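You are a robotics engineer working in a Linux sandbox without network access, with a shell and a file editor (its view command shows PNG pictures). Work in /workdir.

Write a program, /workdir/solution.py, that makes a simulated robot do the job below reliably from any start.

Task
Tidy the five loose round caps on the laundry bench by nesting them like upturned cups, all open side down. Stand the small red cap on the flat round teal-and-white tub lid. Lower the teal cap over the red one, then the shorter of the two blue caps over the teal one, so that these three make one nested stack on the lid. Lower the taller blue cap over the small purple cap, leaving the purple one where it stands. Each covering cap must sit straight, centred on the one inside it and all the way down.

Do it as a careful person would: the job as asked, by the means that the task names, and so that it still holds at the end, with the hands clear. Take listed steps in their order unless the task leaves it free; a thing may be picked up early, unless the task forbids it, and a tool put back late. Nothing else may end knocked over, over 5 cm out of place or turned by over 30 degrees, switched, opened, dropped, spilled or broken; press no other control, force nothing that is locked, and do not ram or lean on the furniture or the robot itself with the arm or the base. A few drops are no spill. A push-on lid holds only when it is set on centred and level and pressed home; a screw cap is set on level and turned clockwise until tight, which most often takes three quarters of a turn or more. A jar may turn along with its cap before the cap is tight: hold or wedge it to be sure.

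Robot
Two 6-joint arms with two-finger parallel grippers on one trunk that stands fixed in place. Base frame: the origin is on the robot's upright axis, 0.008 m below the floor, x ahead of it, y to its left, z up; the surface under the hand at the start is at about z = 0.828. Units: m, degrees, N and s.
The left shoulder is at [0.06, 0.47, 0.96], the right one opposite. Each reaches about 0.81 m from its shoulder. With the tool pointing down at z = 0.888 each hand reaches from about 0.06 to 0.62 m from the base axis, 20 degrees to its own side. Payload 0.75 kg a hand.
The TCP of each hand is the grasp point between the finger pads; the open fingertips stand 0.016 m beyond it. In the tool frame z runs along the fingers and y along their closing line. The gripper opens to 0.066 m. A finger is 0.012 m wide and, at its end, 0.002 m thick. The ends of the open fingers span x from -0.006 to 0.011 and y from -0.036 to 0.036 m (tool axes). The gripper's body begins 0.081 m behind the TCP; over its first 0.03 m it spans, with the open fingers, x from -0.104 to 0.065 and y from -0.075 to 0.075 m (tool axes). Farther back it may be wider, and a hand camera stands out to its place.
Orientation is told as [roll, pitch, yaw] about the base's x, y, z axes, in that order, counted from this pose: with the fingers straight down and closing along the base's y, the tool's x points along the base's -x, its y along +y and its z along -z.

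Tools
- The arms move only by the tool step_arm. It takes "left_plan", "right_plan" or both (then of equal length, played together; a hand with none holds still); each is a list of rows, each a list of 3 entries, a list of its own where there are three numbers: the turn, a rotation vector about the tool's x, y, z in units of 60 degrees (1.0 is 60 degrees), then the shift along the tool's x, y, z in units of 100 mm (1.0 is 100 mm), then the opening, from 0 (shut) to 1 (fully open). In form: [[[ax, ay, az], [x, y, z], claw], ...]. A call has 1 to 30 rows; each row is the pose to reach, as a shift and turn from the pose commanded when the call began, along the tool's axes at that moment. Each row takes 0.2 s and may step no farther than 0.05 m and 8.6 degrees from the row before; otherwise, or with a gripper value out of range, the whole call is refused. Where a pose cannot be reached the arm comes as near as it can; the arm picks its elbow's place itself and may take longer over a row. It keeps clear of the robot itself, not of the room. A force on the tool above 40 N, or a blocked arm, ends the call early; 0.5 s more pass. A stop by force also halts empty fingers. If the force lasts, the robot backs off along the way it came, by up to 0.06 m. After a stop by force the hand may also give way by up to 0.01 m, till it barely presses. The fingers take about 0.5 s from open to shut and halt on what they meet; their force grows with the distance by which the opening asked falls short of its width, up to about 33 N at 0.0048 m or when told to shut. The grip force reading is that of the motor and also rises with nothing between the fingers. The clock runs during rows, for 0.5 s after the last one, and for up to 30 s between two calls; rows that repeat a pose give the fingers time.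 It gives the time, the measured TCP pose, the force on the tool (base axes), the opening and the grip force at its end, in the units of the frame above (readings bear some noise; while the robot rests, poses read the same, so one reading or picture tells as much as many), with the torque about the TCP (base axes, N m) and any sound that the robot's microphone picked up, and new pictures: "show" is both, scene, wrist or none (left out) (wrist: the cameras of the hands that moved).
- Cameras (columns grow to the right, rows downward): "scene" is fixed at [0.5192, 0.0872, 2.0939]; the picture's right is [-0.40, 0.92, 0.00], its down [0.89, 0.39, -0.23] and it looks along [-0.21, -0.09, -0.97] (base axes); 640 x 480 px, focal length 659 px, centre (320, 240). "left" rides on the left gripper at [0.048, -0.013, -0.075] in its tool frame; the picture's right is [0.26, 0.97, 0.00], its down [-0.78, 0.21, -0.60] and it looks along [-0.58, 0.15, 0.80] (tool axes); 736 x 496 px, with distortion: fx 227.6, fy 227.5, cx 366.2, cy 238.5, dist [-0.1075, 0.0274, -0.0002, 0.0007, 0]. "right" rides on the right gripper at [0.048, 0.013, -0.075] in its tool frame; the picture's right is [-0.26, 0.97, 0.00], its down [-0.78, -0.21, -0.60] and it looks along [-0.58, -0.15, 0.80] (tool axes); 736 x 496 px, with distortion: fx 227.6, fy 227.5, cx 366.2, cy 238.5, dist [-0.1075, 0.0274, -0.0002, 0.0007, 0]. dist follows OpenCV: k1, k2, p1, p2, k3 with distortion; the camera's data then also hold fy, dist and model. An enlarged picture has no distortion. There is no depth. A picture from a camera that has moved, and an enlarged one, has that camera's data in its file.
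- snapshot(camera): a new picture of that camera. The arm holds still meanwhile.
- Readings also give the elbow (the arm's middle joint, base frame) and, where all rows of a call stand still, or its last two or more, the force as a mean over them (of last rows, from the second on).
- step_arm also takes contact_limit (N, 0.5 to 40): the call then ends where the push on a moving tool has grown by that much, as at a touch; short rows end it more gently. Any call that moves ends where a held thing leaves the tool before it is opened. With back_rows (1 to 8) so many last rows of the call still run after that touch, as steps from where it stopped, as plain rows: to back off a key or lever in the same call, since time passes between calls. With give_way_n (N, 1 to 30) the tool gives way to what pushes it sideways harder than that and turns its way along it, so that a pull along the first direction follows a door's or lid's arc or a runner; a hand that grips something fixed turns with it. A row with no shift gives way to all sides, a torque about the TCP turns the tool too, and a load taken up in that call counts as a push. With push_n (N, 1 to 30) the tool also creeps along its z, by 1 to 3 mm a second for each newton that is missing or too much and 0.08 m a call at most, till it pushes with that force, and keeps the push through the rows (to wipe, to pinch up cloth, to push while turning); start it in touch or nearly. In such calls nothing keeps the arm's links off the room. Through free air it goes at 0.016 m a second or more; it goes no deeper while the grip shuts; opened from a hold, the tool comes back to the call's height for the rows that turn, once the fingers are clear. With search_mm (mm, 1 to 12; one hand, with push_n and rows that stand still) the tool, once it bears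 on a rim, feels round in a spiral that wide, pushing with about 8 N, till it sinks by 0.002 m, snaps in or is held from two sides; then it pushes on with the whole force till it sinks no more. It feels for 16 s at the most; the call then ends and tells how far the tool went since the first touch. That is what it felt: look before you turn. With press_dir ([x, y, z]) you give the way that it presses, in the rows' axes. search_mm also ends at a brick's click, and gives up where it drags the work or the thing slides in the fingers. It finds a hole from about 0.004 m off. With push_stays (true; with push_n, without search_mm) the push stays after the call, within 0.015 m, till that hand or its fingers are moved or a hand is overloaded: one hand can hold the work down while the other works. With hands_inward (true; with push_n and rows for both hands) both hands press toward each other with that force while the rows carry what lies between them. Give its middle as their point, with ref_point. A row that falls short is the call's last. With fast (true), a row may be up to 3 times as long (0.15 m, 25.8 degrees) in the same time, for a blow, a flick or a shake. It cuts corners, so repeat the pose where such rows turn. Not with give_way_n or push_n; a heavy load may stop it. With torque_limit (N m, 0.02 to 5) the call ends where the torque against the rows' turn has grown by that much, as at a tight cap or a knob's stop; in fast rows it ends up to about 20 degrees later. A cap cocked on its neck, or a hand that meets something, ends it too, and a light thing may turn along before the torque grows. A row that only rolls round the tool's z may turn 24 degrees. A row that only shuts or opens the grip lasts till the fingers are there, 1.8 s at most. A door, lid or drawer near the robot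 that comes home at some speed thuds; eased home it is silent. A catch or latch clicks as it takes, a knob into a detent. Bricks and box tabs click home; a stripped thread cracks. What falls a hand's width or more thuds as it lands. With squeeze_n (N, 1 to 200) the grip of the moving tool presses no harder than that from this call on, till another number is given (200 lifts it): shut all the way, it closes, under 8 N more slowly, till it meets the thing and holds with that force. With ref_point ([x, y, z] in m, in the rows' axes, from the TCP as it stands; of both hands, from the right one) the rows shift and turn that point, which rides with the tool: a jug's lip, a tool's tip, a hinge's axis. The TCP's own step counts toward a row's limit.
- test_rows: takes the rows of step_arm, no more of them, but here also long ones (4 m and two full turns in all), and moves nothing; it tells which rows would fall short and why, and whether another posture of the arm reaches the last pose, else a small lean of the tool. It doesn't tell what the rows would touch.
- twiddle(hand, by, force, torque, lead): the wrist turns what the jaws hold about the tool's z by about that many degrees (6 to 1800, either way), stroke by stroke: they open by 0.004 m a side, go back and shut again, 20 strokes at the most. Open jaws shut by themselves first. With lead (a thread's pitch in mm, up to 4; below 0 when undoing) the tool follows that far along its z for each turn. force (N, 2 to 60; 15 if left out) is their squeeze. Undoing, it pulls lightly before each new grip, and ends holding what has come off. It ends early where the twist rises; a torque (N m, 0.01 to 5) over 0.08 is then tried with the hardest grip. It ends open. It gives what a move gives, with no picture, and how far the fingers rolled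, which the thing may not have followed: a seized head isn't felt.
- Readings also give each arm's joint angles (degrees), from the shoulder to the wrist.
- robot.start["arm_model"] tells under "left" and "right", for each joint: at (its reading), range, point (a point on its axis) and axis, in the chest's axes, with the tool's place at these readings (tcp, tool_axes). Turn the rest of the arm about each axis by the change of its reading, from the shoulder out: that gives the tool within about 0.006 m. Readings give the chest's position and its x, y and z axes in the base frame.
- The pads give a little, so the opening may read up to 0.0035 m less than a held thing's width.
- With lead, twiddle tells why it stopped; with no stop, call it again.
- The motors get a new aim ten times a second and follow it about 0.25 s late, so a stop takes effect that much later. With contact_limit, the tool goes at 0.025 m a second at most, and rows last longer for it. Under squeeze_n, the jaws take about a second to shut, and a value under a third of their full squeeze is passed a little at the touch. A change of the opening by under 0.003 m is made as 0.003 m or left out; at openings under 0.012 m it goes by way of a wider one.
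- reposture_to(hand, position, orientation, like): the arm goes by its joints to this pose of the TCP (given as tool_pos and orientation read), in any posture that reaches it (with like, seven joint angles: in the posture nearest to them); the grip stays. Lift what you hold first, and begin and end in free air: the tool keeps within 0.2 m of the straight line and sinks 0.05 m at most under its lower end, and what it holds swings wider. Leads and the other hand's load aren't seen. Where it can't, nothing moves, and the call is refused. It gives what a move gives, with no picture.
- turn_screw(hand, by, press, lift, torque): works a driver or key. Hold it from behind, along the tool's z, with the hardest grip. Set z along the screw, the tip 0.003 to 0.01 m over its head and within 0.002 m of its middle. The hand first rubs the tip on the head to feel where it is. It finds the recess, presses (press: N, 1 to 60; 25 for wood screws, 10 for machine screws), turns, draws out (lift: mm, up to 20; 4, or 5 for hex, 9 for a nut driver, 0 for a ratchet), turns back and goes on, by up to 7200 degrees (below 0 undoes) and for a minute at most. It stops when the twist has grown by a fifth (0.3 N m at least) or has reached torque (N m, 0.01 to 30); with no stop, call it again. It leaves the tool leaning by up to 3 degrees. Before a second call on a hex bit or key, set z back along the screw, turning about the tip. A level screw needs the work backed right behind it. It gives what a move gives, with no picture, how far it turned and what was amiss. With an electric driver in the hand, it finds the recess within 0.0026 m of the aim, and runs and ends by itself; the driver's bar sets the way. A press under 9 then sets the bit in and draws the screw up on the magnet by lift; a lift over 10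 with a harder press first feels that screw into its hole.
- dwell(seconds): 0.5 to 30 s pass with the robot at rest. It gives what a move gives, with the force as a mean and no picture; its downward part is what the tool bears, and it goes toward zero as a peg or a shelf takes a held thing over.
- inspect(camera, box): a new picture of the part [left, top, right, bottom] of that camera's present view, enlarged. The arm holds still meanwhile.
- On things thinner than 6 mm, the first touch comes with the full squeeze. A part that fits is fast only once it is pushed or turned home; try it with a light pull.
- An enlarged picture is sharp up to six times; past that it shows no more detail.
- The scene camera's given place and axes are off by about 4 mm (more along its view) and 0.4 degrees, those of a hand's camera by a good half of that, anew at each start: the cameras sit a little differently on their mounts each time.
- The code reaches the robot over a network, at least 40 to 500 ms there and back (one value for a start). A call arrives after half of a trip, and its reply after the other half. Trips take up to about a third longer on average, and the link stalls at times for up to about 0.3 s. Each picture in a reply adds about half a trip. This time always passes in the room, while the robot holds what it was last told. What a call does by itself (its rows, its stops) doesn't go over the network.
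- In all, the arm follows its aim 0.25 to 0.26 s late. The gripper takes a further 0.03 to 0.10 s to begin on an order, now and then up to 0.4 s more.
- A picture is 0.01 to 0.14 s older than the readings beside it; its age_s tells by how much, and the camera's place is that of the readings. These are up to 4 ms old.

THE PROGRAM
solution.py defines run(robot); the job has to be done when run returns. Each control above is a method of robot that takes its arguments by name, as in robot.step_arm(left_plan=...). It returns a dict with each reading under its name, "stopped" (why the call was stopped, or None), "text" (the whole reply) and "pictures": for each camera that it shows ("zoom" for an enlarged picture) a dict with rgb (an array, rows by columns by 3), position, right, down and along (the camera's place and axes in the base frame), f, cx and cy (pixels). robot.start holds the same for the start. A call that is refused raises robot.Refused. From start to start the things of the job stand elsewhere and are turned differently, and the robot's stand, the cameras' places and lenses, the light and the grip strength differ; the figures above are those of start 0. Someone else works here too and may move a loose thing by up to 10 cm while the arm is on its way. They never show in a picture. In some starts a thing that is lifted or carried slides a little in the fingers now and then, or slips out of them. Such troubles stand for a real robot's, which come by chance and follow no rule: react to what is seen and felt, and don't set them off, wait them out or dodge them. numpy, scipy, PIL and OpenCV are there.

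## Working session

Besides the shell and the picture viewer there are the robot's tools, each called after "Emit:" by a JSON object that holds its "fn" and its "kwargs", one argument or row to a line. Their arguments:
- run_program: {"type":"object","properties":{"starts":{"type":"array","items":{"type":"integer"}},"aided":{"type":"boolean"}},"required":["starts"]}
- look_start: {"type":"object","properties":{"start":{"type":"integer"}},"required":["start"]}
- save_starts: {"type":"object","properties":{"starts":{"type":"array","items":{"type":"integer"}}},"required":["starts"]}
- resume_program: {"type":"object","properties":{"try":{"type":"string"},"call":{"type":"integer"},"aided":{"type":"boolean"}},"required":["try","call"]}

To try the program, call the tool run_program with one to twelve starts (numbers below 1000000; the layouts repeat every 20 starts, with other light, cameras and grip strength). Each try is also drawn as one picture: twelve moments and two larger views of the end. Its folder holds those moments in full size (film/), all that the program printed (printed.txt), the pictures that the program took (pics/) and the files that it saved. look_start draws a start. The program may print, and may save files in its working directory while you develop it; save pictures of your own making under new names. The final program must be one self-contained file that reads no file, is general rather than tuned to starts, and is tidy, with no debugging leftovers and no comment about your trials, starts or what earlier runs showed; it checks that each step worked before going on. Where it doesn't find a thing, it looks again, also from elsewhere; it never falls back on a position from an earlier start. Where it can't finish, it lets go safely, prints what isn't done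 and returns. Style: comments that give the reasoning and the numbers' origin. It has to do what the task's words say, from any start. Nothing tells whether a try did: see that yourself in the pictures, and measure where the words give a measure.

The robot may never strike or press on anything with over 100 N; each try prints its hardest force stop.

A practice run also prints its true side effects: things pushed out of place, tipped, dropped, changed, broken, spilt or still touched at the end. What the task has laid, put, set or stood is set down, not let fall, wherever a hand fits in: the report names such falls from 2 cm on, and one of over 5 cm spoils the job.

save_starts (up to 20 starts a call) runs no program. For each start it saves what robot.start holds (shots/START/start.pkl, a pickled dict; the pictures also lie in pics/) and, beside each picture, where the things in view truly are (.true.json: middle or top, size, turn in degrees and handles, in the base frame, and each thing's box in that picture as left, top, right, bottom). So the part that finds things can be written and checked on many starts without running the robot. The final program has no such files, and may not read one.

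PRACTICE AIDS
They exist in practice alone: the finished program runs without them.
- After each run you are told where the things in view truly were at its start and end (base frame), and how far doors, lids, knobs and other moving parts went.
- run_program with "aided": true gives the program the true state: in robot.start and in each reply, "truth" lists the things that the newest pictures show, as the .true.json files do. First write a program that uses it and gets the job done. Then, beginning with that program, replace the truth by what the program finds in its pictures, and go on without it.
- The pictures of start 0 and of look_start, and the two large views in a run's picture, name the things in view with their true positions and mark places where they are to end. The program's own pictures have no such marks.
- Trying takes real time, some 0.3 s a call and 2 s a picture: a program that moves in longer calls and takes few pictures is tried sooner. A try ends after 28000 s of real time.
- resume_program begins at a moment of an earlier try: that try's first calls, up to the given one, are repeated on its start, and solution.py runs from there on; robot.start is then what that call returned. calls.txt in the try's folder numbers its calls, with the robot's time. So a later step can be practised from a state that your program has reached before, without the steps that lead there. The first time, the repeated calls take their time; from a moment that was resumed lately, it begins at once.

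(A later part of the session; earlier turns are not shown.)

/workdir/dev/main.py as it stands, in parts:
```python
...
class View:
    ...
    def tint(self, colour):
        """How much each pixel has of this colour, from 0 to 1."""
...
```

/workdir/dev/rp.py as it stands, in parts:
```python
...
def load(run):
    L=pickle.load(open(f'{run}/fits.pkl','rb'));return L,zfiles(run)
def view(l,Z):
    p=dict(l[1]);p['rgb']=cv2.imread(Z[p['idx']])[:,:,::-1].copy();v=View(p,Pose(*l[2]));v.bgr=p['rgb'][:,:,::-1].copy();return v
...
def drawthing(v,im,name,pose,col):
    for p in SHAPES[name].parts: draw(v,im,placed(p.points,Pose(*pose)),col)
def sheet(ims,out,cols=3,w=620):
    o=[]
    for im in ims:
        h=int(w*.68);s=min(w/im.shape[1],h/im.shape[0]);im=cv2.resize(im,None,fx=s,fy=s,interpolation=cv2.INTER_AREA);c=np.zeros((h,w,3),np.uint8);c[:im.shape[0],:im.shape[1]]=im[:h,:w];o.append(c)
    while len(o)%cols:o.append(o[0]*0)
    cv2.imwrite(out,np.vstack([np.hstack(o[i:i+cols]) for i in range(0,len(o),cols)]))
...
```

```bash
cd /workdir && sed -n 1,200p runs/010_start14/dbg.txt | cut -c1-220 | awk 'NR<=22 || /SURVEY|TROUBLE|PLAN|GRIP/ || (NR>=88 && NR<=135)' | head -90
```

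```text
MOUNT [ 3.4 -2.7 -2.6]
MOUNT [0.8 0.5 1.3]
     fit 0 thing lid z2 d [  7.2   0.6 -15.7] tilt [0. 0.] q 0.93 
     fit 1 thing red z3 d [-0.6  0.1 -0. ] tilt [-0. -0.] q 0.70 
     fit 2 thing teal z4 d [-0.4 -0.7 -0. ] tilt [-0. -0.] q 0.64 
     fit 3 thing purple z5 d [-0.5 -0.7 -0. ] tilt [-0.  0.] q 0.76 
     fit 4 thing short blue z6 d [ 0.2 -0.5 -0. ] tilt [0. 0.] q 0.41 
     fit 5 thing tall blue z6 d [-1.   0.1  0. ] tilt [ 0. -0.] q 0.75 
     fit 6 thing short blue z7 d [-0.6 -0.7 -0. ] tilt [0. 0.] q 0.64 
     fit 7 thing tall blue z7 d [ 0.1 -0.3 -0. ] tilt [-0.  0.] q 0.31 
SURVEY c11 li[425.6, 45.5, 804.3] pu[329.2, -68.1, 804.3] re[321.6, 152.5, 804.3] sh[461.4, -123.8, 804.3] ta[353.3, -187.8, 804.3] te[420.0, 216.1, 804.3] off [('red', 149.2), ('teal', 117.2), ('short blue', 342.4), ('t
PLAN red ('left', 20)
     fit 8 thing red z8 d [-10.6  10.6  17.3] tilt [ 2.3 -0.9] q 0.79 
     fit 9 thing red z8 d [-2.9  2.6  5.4] tilt [ 2.2 -0.7] q 0.79 
     fit 10 thing red z8 d [ 4.1 -3.6 -6.6] tilt [ 2.2 -0.8] q 0.79 
     fit 11 thing red z8 d [ 11.7 -10.2 -18.6] tilt [ 2.1 -0.6] q 0.78 
     fit 12 thing red z8 d [-2.9 -1.1  5.3] tilt [ 2.2 -0.8] q 0.79 
  watch c14 t12 red shift [ 0.5 -2.4  5.3] bend [-1.1 -2.1  0.4] pinch [ 0.1  2.3 79.7] [318. 149. 825.] 0
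     fit 13 thing red z9 d [0.8 0.2 0.5] tilt [-0.1  0.1] q 0.77 
     fit 14 thing red z9 d [-0.7  0.1  0.5] tilt [-0.1  0.1] q 0.77 
  watch c16 t16 red shift [-0.2 -2.3  5.8] bend [-1.1 -2.   0.4] pinch [-0.2 -0.4 57.8] [318. 149. 825.] 0
     fit 15 thing red z10 d [-0.1  0.4  0.1] tilt [-0.  0.] q 0.79 
  GRIP c24 (0.0,) 0.035 [ 50.   15.1 119.3   3.1  27.7  -2.9]
  GRIP c37 (1.0,) 0.066 [49.  38.1 76.   2.  49.8 -0.8]
SURVEY c48 li[425.6, 45.8, 804.3] pu[329.2, -68.1, 804.3] re[425.1, 45.1, 813.9] sh[461.4, -123.8, 804.3] ta[353.3, -187.8, 804.3] te[420.0, 216.1, 804.3] off [('red', 0.9), ('teal', 171.1), ('short blue', 342.4), ('tall
PLAN teal ('left', 25)
  GRIP c60 (0.0,) 0.0482 [ 35.1  16.3 118.1   0.6  21.6  -1.3]
     fit 61 held teal z31 d [ 0.2 -0.2 -0.1] tilt [-0.3 -0. ] q 0.83 
     fit 62 thing lid z31 d [ 0.4  0.1 -0.1] tilt [ 0. -0.] q 0.85 
     fit 63 stack red z31 d [-0. -0. -0.] tilt [ 0. -0.] q 0.84 [-0.3 -0.6  9.6]
  watch c81 t111 red shift [-1.1  0.   6.3] bend [-0.2 -0.2  0. ] err [0.1 0.1 3.6] hold [11.1  0.3 29.1] [-23.6   0.1] op 48.2 [421.  42. 843.] 1 [422.  42. 835.] 0
     fit 64 held teal z32 d [-0.  0. -0.] tilt [0.1 0.6] q 0.76 
     fit 65 held teal z32 d [-0.  0. -0.] tilt [0.1 0.6] q 0.76 
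     fit 66 thing lid z32 d [-0.2  0.   0.1] tilt [ 0. -0.] q 0.82 
     fit 67 stack red z32 d [-0.  0.  0.] tilt [ 0. -0.] q 0.82 [-0.3 -0.6  9.6]
  watch c83 t113 red shift [-1.3  0.   6.4] bend [-0.2 -0.2  0. ] err [ 0.6 -0.6  0.3] hold [11.2  0.2 29.1] [-23.5   0.2] op 48.2 [422.  41. 839.] 1 [422.  42. 835.] 0
  GRIP c84 (1.0,) 0.066 [49.3 33.  86.1 -0.1 36.4  0.3]
     fit 68 thing lid z33 d [ 0.3 -0.3  0.5] tilt [0. 0.] q 0.89 
     fit 69 thing teal z34 d [-1.  -0.7  0. ] tilt [ 0. -0.] q 0.42 
     fit 70 thing teal z35 d [ 0.6 -1.4  0. ] tilt [ 0. -0.] q 0.04 
     fit 71 thing purple z36 d [ 0.1 -0.7 -0. ] tilt [-0.  0.] q 0.74 
     fit 72 thing short blue z37 d [ 0.3 -0.5 -0. ] tilt [ 0. -0.] q 0.42 
     fit 73 thing tall blue z37 d [-0.9  0.2  0. ] tilt [ 0. -0.] q 0.77 
     fit 74 thing short blue z38 d [-0.6 -0.8 -0. ] tilt [0. 0.] q 0.64 
     fit 75 thing tall blue z38 d [ 0.  -0.3  0. ] tilt [0. 0.] q 0.31 
SURVEY c94 li[425.6, 45.7, 804.3] pu[329.2, -68.1, 804.3] sh[461.4, -123.8, 804.3] ta[353.4, -187.8, 804.3] off [('red', 0.7), ('teal', 171.2), ('short blue', 342.5), ('tall blue', 122.1)]
     fit 76 thing lid z39 d [ 0.3 -0.3  0.5] tilt [0. 0.] q 0.88 
     fit 77 thing teal z40 d [-1.  -0.7  0. ] tilt [ 0. -0.] q 0.40 
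     fit 78 thing teal z41 d [ 0.3 -2.   0. ] tilt [0. 0.] q 0.06 
     fit 79 thing purple z42 d [ 0.1 -0.7 -0. ] tilt [-0.  0.] q 0.75 
     fit 80 thing short blue z43 d [ 0.3 -0.5 -0. ] tilt [-0. -0.] q 0.43 
     fit 81 thing tall blue z43 d [-1.   0.1  0. ] tilt [ 0. -0.] q 0.75 
     fit 82 thing short blue z44 d [-0.6 -0.8 -0. ] tilt [0. 0.] q 0.64 
     fit 83 thing tall blue z44 d [ 0.1 -0.2  0. ] tilt [0. 0.] q 0.32 
SURVEY c101 li[425.6, 45.7, 804.3] pu[329.2, -68.1, 804.3] sh[461.4, -123.8, 804.3] ta[353.3, -187.8, 804.3] off [('red', 0.7), ('teal', 171.2), ('short blue', 342.5), ('tall blue', 122.1)]
     fit 84 thing lid z45 d [ 0.3 -0.3  0.4] tilt [0. 0.] q 0.88 
     fit 85 thing teal z46 d [-1.  -0.6  0. ] tilt [ 0. -0.] q 0.42 
     fit 86 thing teal z47 d [ 1.2 -1.7  0. ] tilt [0. 0.] q 0.05 
     fit 87 thing purple z48 d [ 0.1 -0.7 -0. ] tilt [-0.  0.] q 0.75 
     fit 88 thing short blue z49 d [ 0.3 -0.5 -0. ] tilt [-0. -0.] q 0.42 
     fit 89 thing tall blue z49 d [-0.9  0.2  0. ] tilt [ 0. -0.] q 0.77 
     fit 90 thing short blue z50 d [-0.6 -0.8 -0. ] tilt [0. 0.] q 0.63 
     fit 91 thing tall blue z50 d [ 0.1 -0.3 -0. ] tilt [0. 0.] q 0.31 
SURVEY c108 li[425.6, 45.7, 804.3] pu[329.2, -68.1, 804.3] sh[461.4, -123.8, 804.3] ta[353.3, -187.8, 804.3] off [('red', 0.7), ('teal', 171.2), ('short blue', 342.5), ('tall blue', 122.1)]
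     fit 92 thing lid z51 d [ 0.3 -0.3  0.5] tilt [0. 0.] q 0.88 
     fit 93 thing teal z52 d [-1.  -0.7  0. ] tilt [-0. -0.] q 0.43 
     fit 94 thing purple z53 d [ 0.1 -0.7 -0. ] tilt [-0.  0.] q 0.75 
     fit 95 thing short blue z54 d [ 0.2 -0.5 -0. ] tilt [0. 0.] q 0.42 
     fit 96 thing tall blue z54 d [-1.   0.1  0. ] tilt [ 0. -0.] q 0.74 
     fit 97 thing short blue z55 d [-0.6 -0.8 -0. ] tilt [0. 0.] q 0.64 
     fit 98 thing tall blue z55 d [ 0.1 -0.3 -0. ] tilt [-0.  0.] q 0.30 
SURVEY c114 li[425.6, 45.7, 804.3] pu[329.2, -68.1, 804.3] sh[461.4, -123.8, 804.3] ta[353.3, -187.8, 804.3] te[439.9, 45.6, 813.9] off [('red', 9.3), ('teal', 5.0), ('short blue', 170.7), ('tall blue', 122.1)]
PLAN teal ('left', 25)
     fit 99 thing lid z56 d [ 0.8  0.1 -0.1] tilt [0.2 0.2] q 0.94 
     fit 100 thing lid z56 d [-0.5 -0.2 -0.1] tilt [0.2 0.2] q 0.94 
  TROUBLE in watch the teal one is not where it was
SURVEY c141 li[430.7, 51.7, 804.3] pu[329.2, -68.1, 804.3] sh[461.4, -123.8, 804.3] ta[353.3, -187.8, 804.3] off [('red', 9.3), ('teal', 5.1), ('short blue', 174.9), ('tall blue', 122.1)]
SURVEY c148 li[430.7, 51.7, 804.3] pu[329.2, -68.1, 804.3] sh[461.4, -123.8, 804.3] ta[353.3, -187.8, 804.3] off [('red', 9.3), ('teal', 5.1), ('short blue', 174.9), ('tall blue', 122.1)]
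SURVEY c155 li[430.7, 51.7, 804.3] pu[329.2, -68.1, 804.3] sh[461.4, -123.8, 804.3] ta[353.3, -187.8, 804.3] off [('red', 9.3), ('teal', 5.1), ('short blue', 174.9), ('tall blue', 122.1)]
SURVEY c162 li[430.7, 51.7, 804.3] pu[329.2, -68.1, 804.3] sh[461.4, -123.8, 804.3] ta[353.4, -187.8, 804.3] off [('red', 9.3), ('teal', 5.1), ('short blue', 174.9), ('tall blue', 122.1)]
SURVEY c169 li[430.7, 51.7, 804.3] pu[329.2, -68.1, 804.3] sh[461.4, -123.8, 804.3] ta[353.3, -187.8, 804.3] off [('red', 9.3), ('teal', 5.1), ('short blue', 174.9), ('tall blue', 122.1)]
```

```bash
cd /workdir && grep -v '     fit' runs/010_start16/dbg.txt | grep -A12 -m1 'PLAN short' | cut -c1-200; grep -v '     fit' runs/010_start19/dbg.txt | grep -E 'PLAN|TROUBLE|GRIP'; sed -n 96,104p runs/010_start16/calls.txt | cut -c1-300
```

```text
PLAN short blue ('left', 30)
  !! 101 step_arm stopped in row 5 (left hand): the force on the tool passed its limit at 40 N (the readings are from after the stop); the commanded pose is now the measured one []
SURVEY c111 li[443.0, 105.5, 817.7] pu[348.2, -9.4, 817.7] sh[481.1, -63.6, 817.7] ta[373.7, -128.7, 817.7] te[442.5, 104.2, 827.3] off [('red', 0.8), ('teal', 1.1), ('short blue', 172.2), ('tall blue
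PLAN short blue ('left', 30)
  !! 114 step_arm stopped in row 5 (left hand): the force on the tool passed its limit at 40 N (the readings are from after the stop); the commanded pose is now the measured one []
SURVEY c124 li[443.0, 105.5, 817.7] pu[348.2, -9.4, 817.7] sh[481.1, -63.6, 817.7] ta[373.7, -128.7, 817.7] te[442.5, 104.2, 827.3] off [('red', 0.8), ('teal', 1.1), ('short blue', 172.2), ('tall blue
PLAN short blue ('left', 30)
  !! 127 step_arm stopped in row 4 (left hand): the force on the tool passed its limit at 40 N (the readings are from after the stop); the commanded pose is now the measured one []
SURVEY c137 li[443.0, 105.5, 817.7] pu[348.2, -9.4, 817.7] sh[481.1, -63.6, 817.7] ta[373.7, -128.7, 817.7] te[442.5, 104.2, 827.3] off [('red', 0.8), ('teal', 1.1), ('short blue', 172.2), ('tall blue
PLAN short blue ('left', 30)
  !! 140 step_arm stopped in row 5 (left hand): the force on the tool passed its limit at 40 N (the readings are from after the stop); the commanded pose is now the measured one []
SURVEY c150 li[443.0, 105.5, 817.7] pu[348.2, -9.4, 817.7] sh[481.1, -63.6, 817.7] ta[373.7, -128.7, 817.7] te[442.5, 104.2, 827.3] off [('red', 0.8), ('teal', 1.1), ('short blue', 172.2), ('tall blue
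PLAN short blue ('left', 30)
PLAN red ('left', 20)
  GRIP c24 (0.0,) 0.0347 [ 40.8  12.  123.2  -0.1  28.6   0.7]
  GRIP c45 (1.0,) 0.0655 [44.4 33.6 84.2 -1.5 46.4  1.2]
PLAN teal ('left', 25)
  GRIP c67 (0.0,) 0.049 [ 27.2  17.4 114.8  -1.4  25.    1.4]
  GRIP c95 (1.0,) 0.0661 [44.7 29.7 91.5 -2.3 35.7  2.4]
PLAN short blue ('right', 30)
  GRIP c118 (0.0,) 0.0574 [45.6 32.7 88.9 -2.4 29.1  1.9]
  GRIP c124 (1.0,) 0.0661 [46.7 46.  64.1 -1.4 40.1  0.3]
PLAN short blue ('right', 35)
  GRIP c152 (0.0,) 0.0574 [46.9 43.4 71.2 -2.7 30.6  1.9]
  GRIP c190 (1.0,) 0.0661 [56.8 54.7 47.7 -2.  43.1  1.2]
PLAN tall blue ('right', 25)
  GRIP c213 (0.0,) 0.0546 [ 51.7  15.4 115.5  -4.7  23.7   4.3]
  GRIP c243 (1.0,) 0.0655 [60.5 30.4 89.6 -2.8 36.1  1.9]
96 138.4 s inspect
97 138.6 s inspect
98 138.9 s inspect
99 146.2 s step_arm
100 148.0 s step_arm
101 149.4 s step_arm
102 151.6 s step_arm
103 152.5 s reposture_to
104 159.1 s step_arm
```

View /workdir/runs/010_start16/film.png

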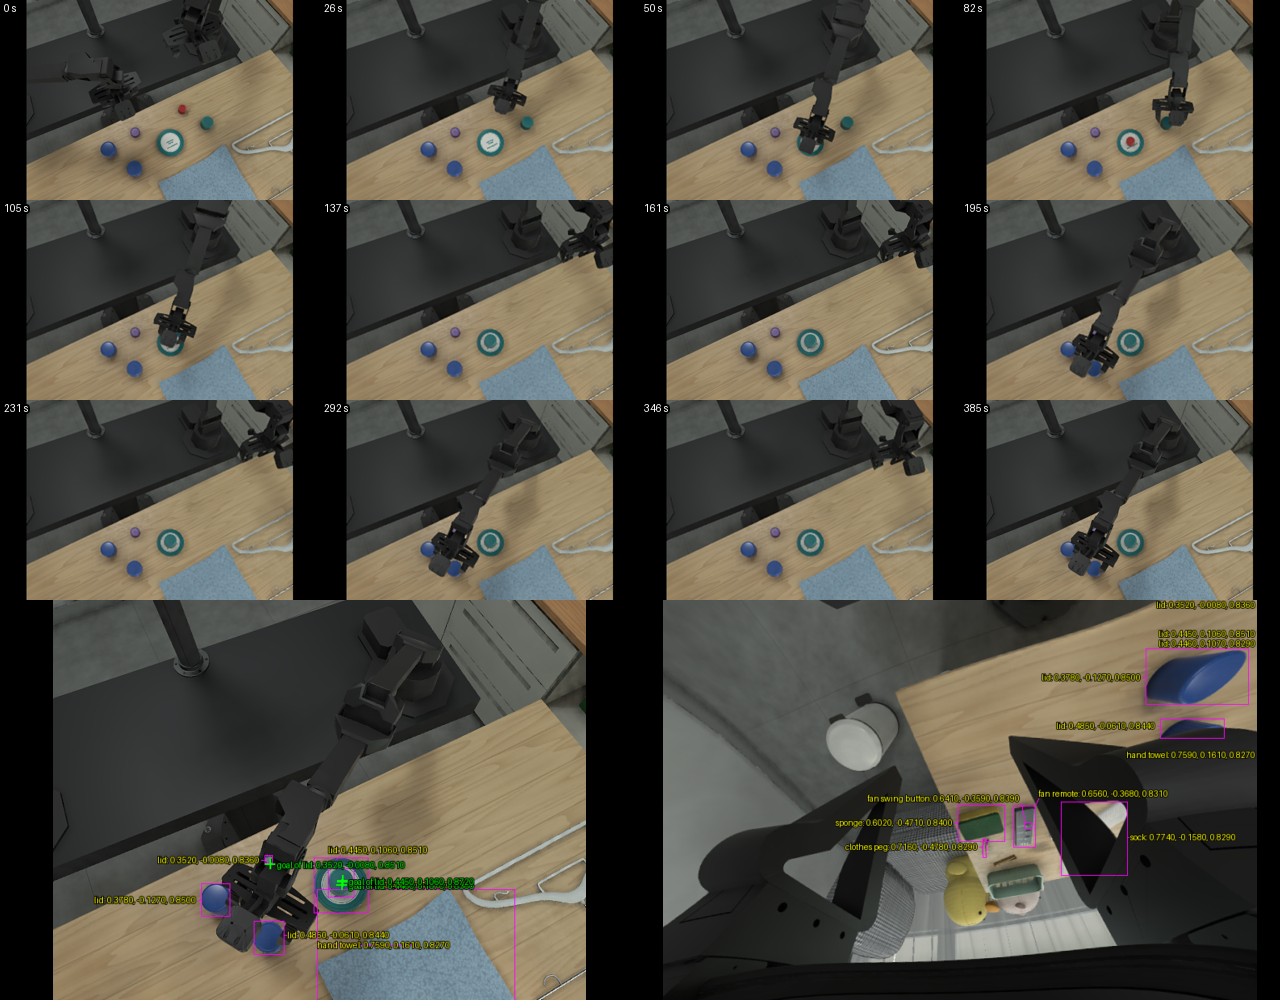

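```bash
cd /workdir && python - <<'E'
import sys;sys.path.insert(0,'dev')
from rp import *
L,Z=load('runs/010_start14');ims=[]
l=L[69];v=view(l,Z);im=v.bgr.copy();drawthing(v,im,'teal',l[4][0],(0,255,255));ims+=[im,cv2.cvtColor(np.uint8(v.tint('teal')*255),cv2.COLOR_GRAY2BGR)]
f=sorted(glob.glob('runs/010_start14/pics/*scene.png'));print(f[:5]);ims.append(cv2.imread(f[3]))
ims.append(cv2.resize(cv2.imread('runs/010_start16/film.png')[820:920,240:520],None,fx=3,fy=3))
sheet(ims,'pics/a.png',2,700)
E
```

```text
['runs/010_start14/pics/000_scene.png', 'runs/010_start14/pics/005_scene.png', 'runs/010_start14/pics/050_scene.png', 'runs/010_start14/pics/106_scene.png', 'runs/010_start14/pics/113_scene.png']
```

View /workdir/pics/a.png

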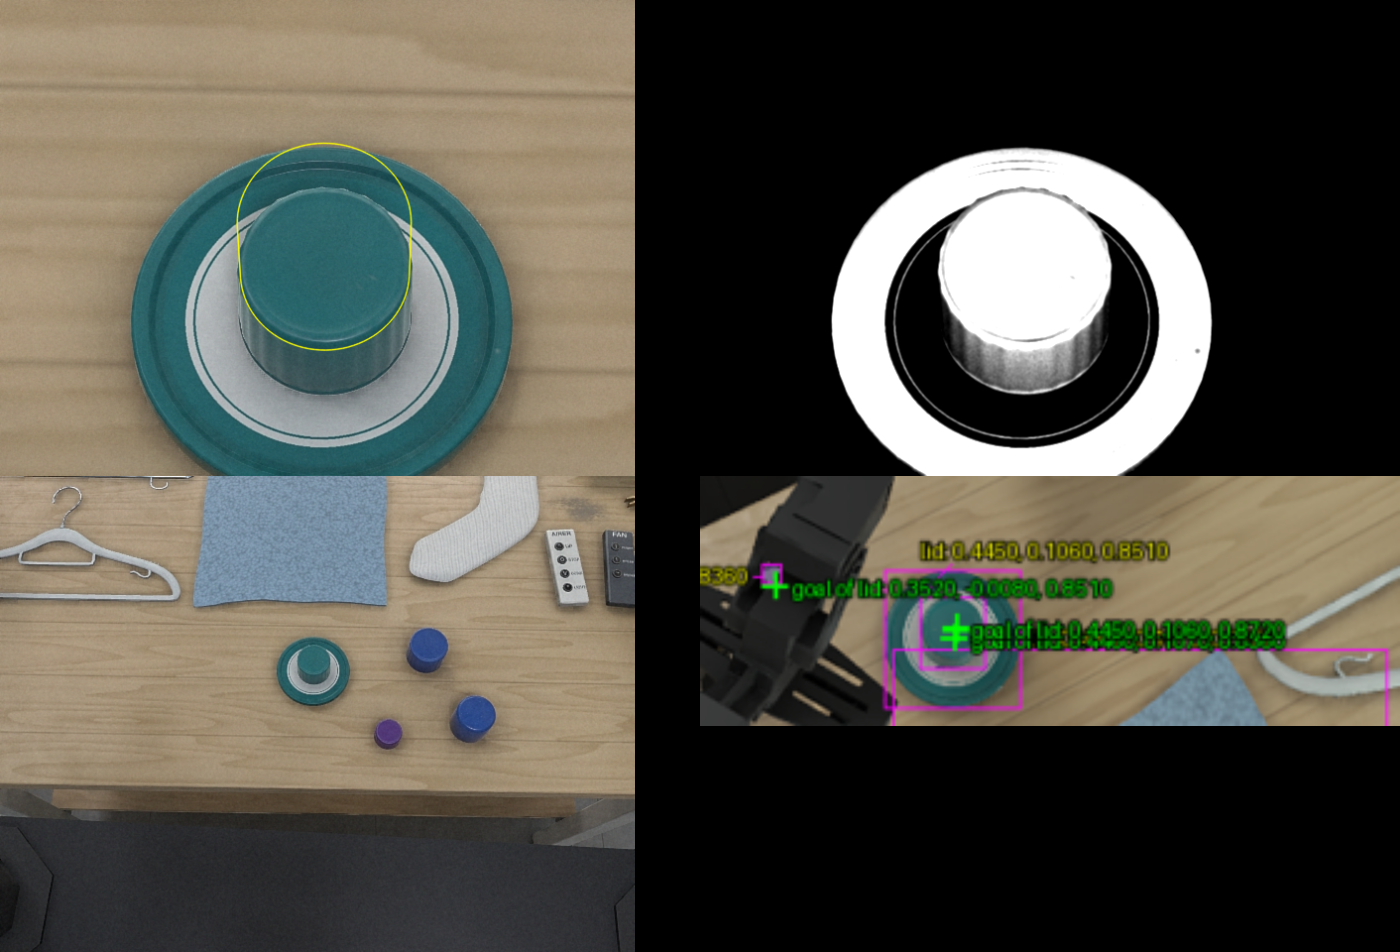

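```bash
cd /workdir && python - <<'E'
import pickle,numpy as np
np.set_printoptions(precision=2,suppress=True)
for s in range(20):
    p=pickle.load(open(f'shots/{s}/start.pkl','rb'))['pictures']['scene'];c=np.array(p['position']);d=np.array([.42,.03,.82])-c
    print(s,c,'elev %.0f'%np.degrees(np.arctan2(-d[2],np.hypot(*d[:2]))),'mm/px %.1f'%(np.linalg.norm(d)/p['f']*1e3),p['rgb'].shape[:2],p.get('dist'),end=' | ' if s%2==0 else '\n')
E
cat dev/t_plan.py; grep -v '     fit' runs/010_start14/dbg.txt | grep -A8 'SURVEY c114' | cut -c1-200
```

```text
0 [0.52 0.09 2.09] elev 85 mm/px 1.9 (480, 640) None | 1 [ 0.36 -0.22  1.72] elev 74 mm/px 1.7 (480, 640) None
2 [ 0.46 -0.07  1.74] elev 83 mm/px 1.6 (480, 640) None | 3 [0.42 0.22 1.71] elev 78 mm/px 1.7 (480, 640) None
4 [ 0.66 -0.05  2.02] elev 78 mm/px 1.9 (480, 640) None | 5 [ 0.42 -0.03  1.75] elev 86 mm/px 1.8 (480, 640) None
6 [0.5  0.23 1.71] elev 77 mm/px 1.6 (480, 640) None | 7 [0.58 0.13 1.7 ] elev 78 mm/px 1.5 (480, 640) None
8 [ 0.52 -0.05  1.72] elev 82 mm/px 1.7 (480, 640) None | 9 [0.55 0.08 1.73] elev 81 mm/px 1.5 (480, 640) None
10 [0.42 0.1  1.75] elev 86 mm/px 1.7 (480, 640) None | 11 [0.64 0.14 2.05] elev 79 mm/px 1.9 (480, 640) None
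12 [0.37 0.01 1.77] elev 87 mm/px 1.7 (480, 640) None | 13 [0.41 0.25 1.72] elev 76 mm/px 1.6 (480, 640) None
14 [0.04 0.02 1.72] elev 67 mm/px 1.5 (480, 640) None | 15 [ 0.44 -0.18  1.72] elev 77 mm/px 1.6 (480, 640) None
16 [ 0.59 -0.01  1.71] elev 79 mm/px 1.7 (480, 640) None | 17 [ 0.55 -0.15  2.07] elev 80 mm/px 1.9 (480, 640) None
18 [ 0.43 -0.08  2.09] elev 85 mm/px 1.9 (480, 640) None | 19 [ 0.53 -0.01  1.72] elev 83 mm/px 1.7 (480, 640) None
import sys,json;sys.path.insert(0,'dev')
from rp import *
class R: pass
def mk(s):
    r=R();r.start=pickle.load(open(f'shots/{s}/start.pkl','rb'));j=Job(r)
    T=[t for t in json.load(open(f'shots/{s}/pics/000_scene.true.json'))['things'] if t['name']=='lid']
    for n,t in zip(['red','lid','teal','short blue','tall blue','purple'],T): j.at[n]=np.r_[t['centre'][:2],t['foot_top_z'][0]]
    j.bench=j.at['lid'][2];return j
if __name__=='__main__':
  for s in range(20):
    j=mk(s);o=[]
    for c,b in STEPS:
        p=j.plan(c,j.at[b])
        o.append(p and (p[0].side[0],p[1],[(round(x[0]*1e3),x[1]) for x in (j.best_swing(p[0],c,e,p[1]) for e in (j.at[c],j.at[b]))]))
        j.at[c]=j.standing(j.at[b])
    print(s,*o)
SURVEY c114 li[425.6, 45.7, 804.3] pu[329.2, -68.1, 804.3] sh[461.4, -123.8, 804.3] ta[353.3, -187.8, 804.3] te[439.9, 45.6, 813.9] off [('red', 9.3), ('teal', 5.0), ('short blue', 170.7), ('tall blue
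PLAN teal ('left', 25)
  watch c117 t142 teal shift [-1.5  0.1  6.3] bend [-0.4 -0.2  0.1] pinch [ 0.1  0.5 89.5] [422.  41. 839.] 0
  watch c119 t146 teal shift [-1.1 -0.   6.3] bend [-0.3 -0.3  0.1] pinch [ 0.4  0.3 64.2] [422.  41. 839.] 0
  watch c121 t148 teal shift [-1.5  0.1  6.4] bend [-0.3 -0.3  0. ] pinch [ 0.3 -0.3 52.6] [422.  41. 839.] 0
  watch c127 t159 teal shift [-0.5  0.1  6.4] bend [-0.3 -0.4  0. ] pinch [-2.7 -6.2 47.9] [421.  38. 843.] 11
  TROUBLE in watch the teal one is not where it was
SURVEY c141 li[430.7, 51.7, 804.3] pu[329.2, -68.1, 804.3] sh[461.4, -123.8, 804.3] ta[353.3, -187.8, 804.3] off [('red', 9.3), ('teal', 5.1), ('short blue', 174.9), ('tall blue', 122.1)]
SURVEY c148 li[430.7, 51.7, 804.3] pu[329.2, -68.1, 804.3] sh[461.4, -123.8, 804.3] ta[353.3, -187.8, 804.3] off [('red', 9.3), ('teal', 5.1), ('short blue', 174.9), ('tall blue', 122.1)]
```

```bash
cd /workdir && cat > dev/holds.py <<'E'
import sys,glob,re,numpy as np
for run in sorted(sum([glob.glob('runs/'+a+'*') for a in sys.argv[1:]],[])):
    o=[];cur=[]
    for l in open(run+'/dbg.txt'):
        m=re.search(r'hold \[([^\]]*)\] \[([^\]]*)\]',l)
        if m:cur.append([float(x) for x in (m[1]+' '+m[2]).split()])
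        m2=re.search(r'held .* d \[([^\]]*)\]',l)
        if m2 and not cur:first=np.linalg.norm([float(x) for x in m2[1].split()])
        if 'GRIP' in l and cur:
            c=np.array(cur);o.append('%d:%.1f/%.1f/%.0f'%(len(c),first,np.linalg.norm(np.ptp(c[:,:3],axis=0)),np.ptp(c[:,3:],axis=0).max()));cur=[]
    q=[float(re.search(r' q ([\d.]+)',l)[1]) for l in open(run+'/dbg.txt') if ' held ' in l and 'fit' in l]
    print(run[5:],*o,'minq held',min(q))
E
python dev/holds.py 010
```

```text
010_start1 3:1.7/0.2/2 6:5.5/0.8/2 6:0.4/0.9/0 5:1.9/0.2/0 minq held 0.77
010_start10 3:1.3/0.4/1 6:1.0/0.9/1 6:0.3/0.9/1 11:1.7/1.0/2 minq held 0.73
010_start11 3:1.0/0.2/1 7:0.4/0.5/1 7:0.3/0.9/0 7:0.2/0.5/1 minq held 0.8
010_start12 3:0.8/0.4/2 7:0.2/0.9/1 7:0.6/0.9/1 6:0.5/0.2/1 minq held 0.72
010_start13 3:1.5/0.4/1 6:0.6/0.5/1 6:1.3/0.6/0 6:1.4/0.4/0 minq held 0.81
010_start14 3:1.0/0.3/1 6:4.1/0.3/1 minq held 0.76
010_start15 3:1.9/0.5/2 7:0.5/0.3/1 7:0.7/0.5/0 5:1.8/0.2/0 minq held 0.74
010_start16 3:1.5/0.2/1 6:0.7/0.4/1 minq held 0.79
010_start17 3:0.6/0.2/0 6:1.0/0.4/1 7:0.5/0.8/0 7:0.8/0.3/1 minq held 0.72
010_start18 3:1.2/0.2/1 7:0.8/0.5/1 7:0.6/0.8/0 6:0.5/0.4/1 minq held 0.77
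010_start19 4:1.0/0.5/2 6:1.2/0.2/1 9:1.1/0.9/0 8:0.5/0.6/1 minq held 0.76
010_start2 3:1.9/0.4/2 8:0.2/0.7/1 6:1.1/0.9/0 7:1.1/0.5/1 minq held 0.74
```

```bash
cd /workdir && for s in 1 14; do grep -B2 -A5 -m1 'held teal' runs/010_start$s/dbg.txt | cut -c1-230; done; grep -v '     fit' runs/010_start10/dbg.txt | grep -A22 'PLAN tall' | tail -17 | cut -c1-200
```

```text
  watch c67 t124 teal shift [-1.1 -6.9  4.7] bend [ 1.9 -0.4 -0.7] pinch [ 1.  -0.9 25.2] [399. 221. 840.] 0
  GRIP c68 (0.0,) 0.0482 [ 37.9  12.3 121.3  -6.5  22.    6. ]
     fit 43 held teal z27 d [ 2.  -0.1 -5.1] tilt [-0.4  2.2] q 0.83 
     fit 44 held teal z27 d [ 2.  -0.1 -5.1] tilt [-0.4  2.2] q 0.83 
     fit 45 thing lid z27 d [-0.5  1.3 -0.3] tilt [-0.9  0.4] q 0.95 
     fit 46 thing lid z27 d [ 1.3  0.1 -0.3] tilt [-0.9  0.4] q 0.95 
     fit 47 stack red z27 d [ 0. -0. -0.] tilt [-1.   0.4] q 0.92 [-1.2 -0.4  9.6]
  watch c73 t139 red shift [-1.1 -6.2  4.4] bend [ 2.4  0.5 -0.9] err [ 0.8 -0.9 32.8] hold [13.9 -0.1 31.8] [-22.3   1.2] op 48.2 [410.  50. 882.] 3 [410.  51. 846.] 0
  watch c59 t78 teal shift [-2.6 -0.4  7.1] bend [-0.  -0.8 -0.1] pinch [ 0.5  0.1 23.1] [416. 212. 829.] 0
  GRIP c60 (0.0,) 0.0482 [ 35.1  16.3 118.1   0.6  21.6  -1.3]
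     fit 43 held teal z27 d [ 1.6  1.1 -3.6] tilt [0.2 0.1] q 0.80 
     fit 44 held teal z27 d [ 1.6  1.1 -3.6] tilt [0.2 0.1] q 0.79 
     fit 45 thing lid z27 d [-0.7  0.4 -0.8] tilt [-0.1  0.7] q 0.77 
     fit 46 thing lid z27 d [ 1.1 -0.8 -0.8] tilt [-0.1  0.7] q 0.76 
     fit 47 stack red z27 d [ 0. -0. -0.] tilt [-0.1  0.7] q 0.76 [-0.5 -0.7  9.6]
  watch c67 t94 red shift [-1.6 -0.2  6.3] bend [-0.4 -0.2  0.1] err [ 0.2  2.1 35. ] hold [11.3  0.1 29. ] [-23.8   0.4] op 48.2 [422.  44. 874.] 1 [422.  42. 835.] 0
  watch c155 t238 tall blue shift [ 1.6 -4.7  2.8] bend [ 0.3 -0.4 -0.2] pinch [-0.1  0.2 65.6] [ 429. -207.  846.] 0
  watch c158 t242 tall blue shift [ 1.7 -4.8  2.8] bend [ 0.3 -0.3 -0.2] pinch [-0.4 -0.3 46. ] [ 429. -207.  846.] 0
  watch c161 t246 tall blue shift [ 1.7 -5.1  2.7] bend [ 0.2 -0.2 -0.2] pinch [ 0.1  0.6 33.8] [ 429. -207.  846.] 0
  GRIP c162 (0.0,) 0.0548 [ 35.2  15.7 113.5   1.5  26.3  -1.1]
  watch c167 t258 purple shift [ 1.9 -4.1  3.2] bend [ 0.3 -0.3 -0.2] err [-0.5  0.3 34.5] hold [16.2 -0.2 36.6] [-22.4   0.2] op 54.8 [396. -89. 880.] 0 [396. -89. 832.] 0
  watch c173 t266 purple shift [ 1.6 -4.1  3.1] bend [ 0.3 -0.3 -0.2] err [-0.3  0.4 27.1] hold [16.2 -0.1 36.6] [-22.8   0.1] op 54.8 [396. -88. 873.] 2 [396. -89. 832.] 0
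  watch c176 t270 purple shift [ 1.6 -4.1  3.1] bend [ 0.3 -0.3 -0.2] err [-0.4 -0.1 15.5] hold [16.2 -0.1 36.6] [-22.8   0.1] op 54.8 [396. -89. 862.] 2 [396. -89. 832.] 0
  watch c182 t279 purple shift [ 1.6 -4.1  3.1] bend [ 0.3 -0.3 -0.2] err [0.5 2.  5.2] hold [16.2 -0.2 36.7] [-23.2   0.2] op 54.8 [397. -87. 851.] 1 [396. -89. 832.] 0
  watch c184 t281 purple shift [ 1.6 -4.1  3.1] bend [ 0.3 -0.3 -0.2] err [0.3 0.2 2.6] hold [16.3 -0.3 36.7] [-23.3   0.2] op 54.8 [396. -89. 849.] 1 [396. -89. 832.] 0
  watch c186 t283 purple shift [ 1.6 -4.1  3.1] bend [ 0.3 -0.3 -0.2] err [0.4 1.9 0. ] hold [16.1 -0.3 36.8] [-22.8   0.3] op 54.8 [396. -87. 846.] 0 [396. -89. 832.] 0
  watch c192 t292 purple shift [ 1.6 -4.1  3.1] bend [ 0.3 -0.3 -0.2] err [-0.4  1.   3.9] hold [16.  -0.3 36.8] [-22.7   0.3] op 54.8 [396. -88. 850.] 1 [396. -89. 832.] 0
  watch c194 t294 purple shift [ 1.6 -4.1  3.1] bend [ 0.3 -0.3 -0.2] err [-0.2  0.4  3.8] hold [16.  -0.3 36.8] [-22.7   0.3] op 54.8 [396. -89. 850.] 1 [396. -89. 832.] 0
  watch c196 t296 purple shift [ 1.6 -4.1  3.1] bend [ 0.3 -0.3 -0.2] err [-1.1  1.3  0. ] hold [15.6 -0.3 37. ] [-22.    0.4] op 54.8 [395. -88. 846.] 0 [396. -89. 832.] 0
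  watch c199 t300 purple shift [ 1.6 -4.1  3.1] bend [ 0.3 -0.3 -0.2] err [-0.2  0.6  2.9] hold [15.5 -0.3 36.9] [-21.5   0.4] op 54.8 [396. -89. 849.] 0 [396. -89. 832.] 0
  watch c201 t302 purple shift [ 1.6 -4.1  3.1] bend [ 0.3 -0.3 -0.2] err [ 0.4 -0.1  0.2] hold [15.4 -0.3 37.1] [-21.5   0.4] op 54.8 [396. -89. 847.] 1 [396. -89. 832.] 0
  GRIP c202 (1.0,) 0.0659 [48.2 25.  97.3  0.6 35.9 -0.5]
SURVEY c211 li[483.1, 34.7, 817.6] sh[482.3, 33.9, 827.2] ta[396.2, -85.4, 817.6] off [('red', 0.5), ('teal', 0.6), ('short blue', 0.6), ('tall blue', 0.5)]
```

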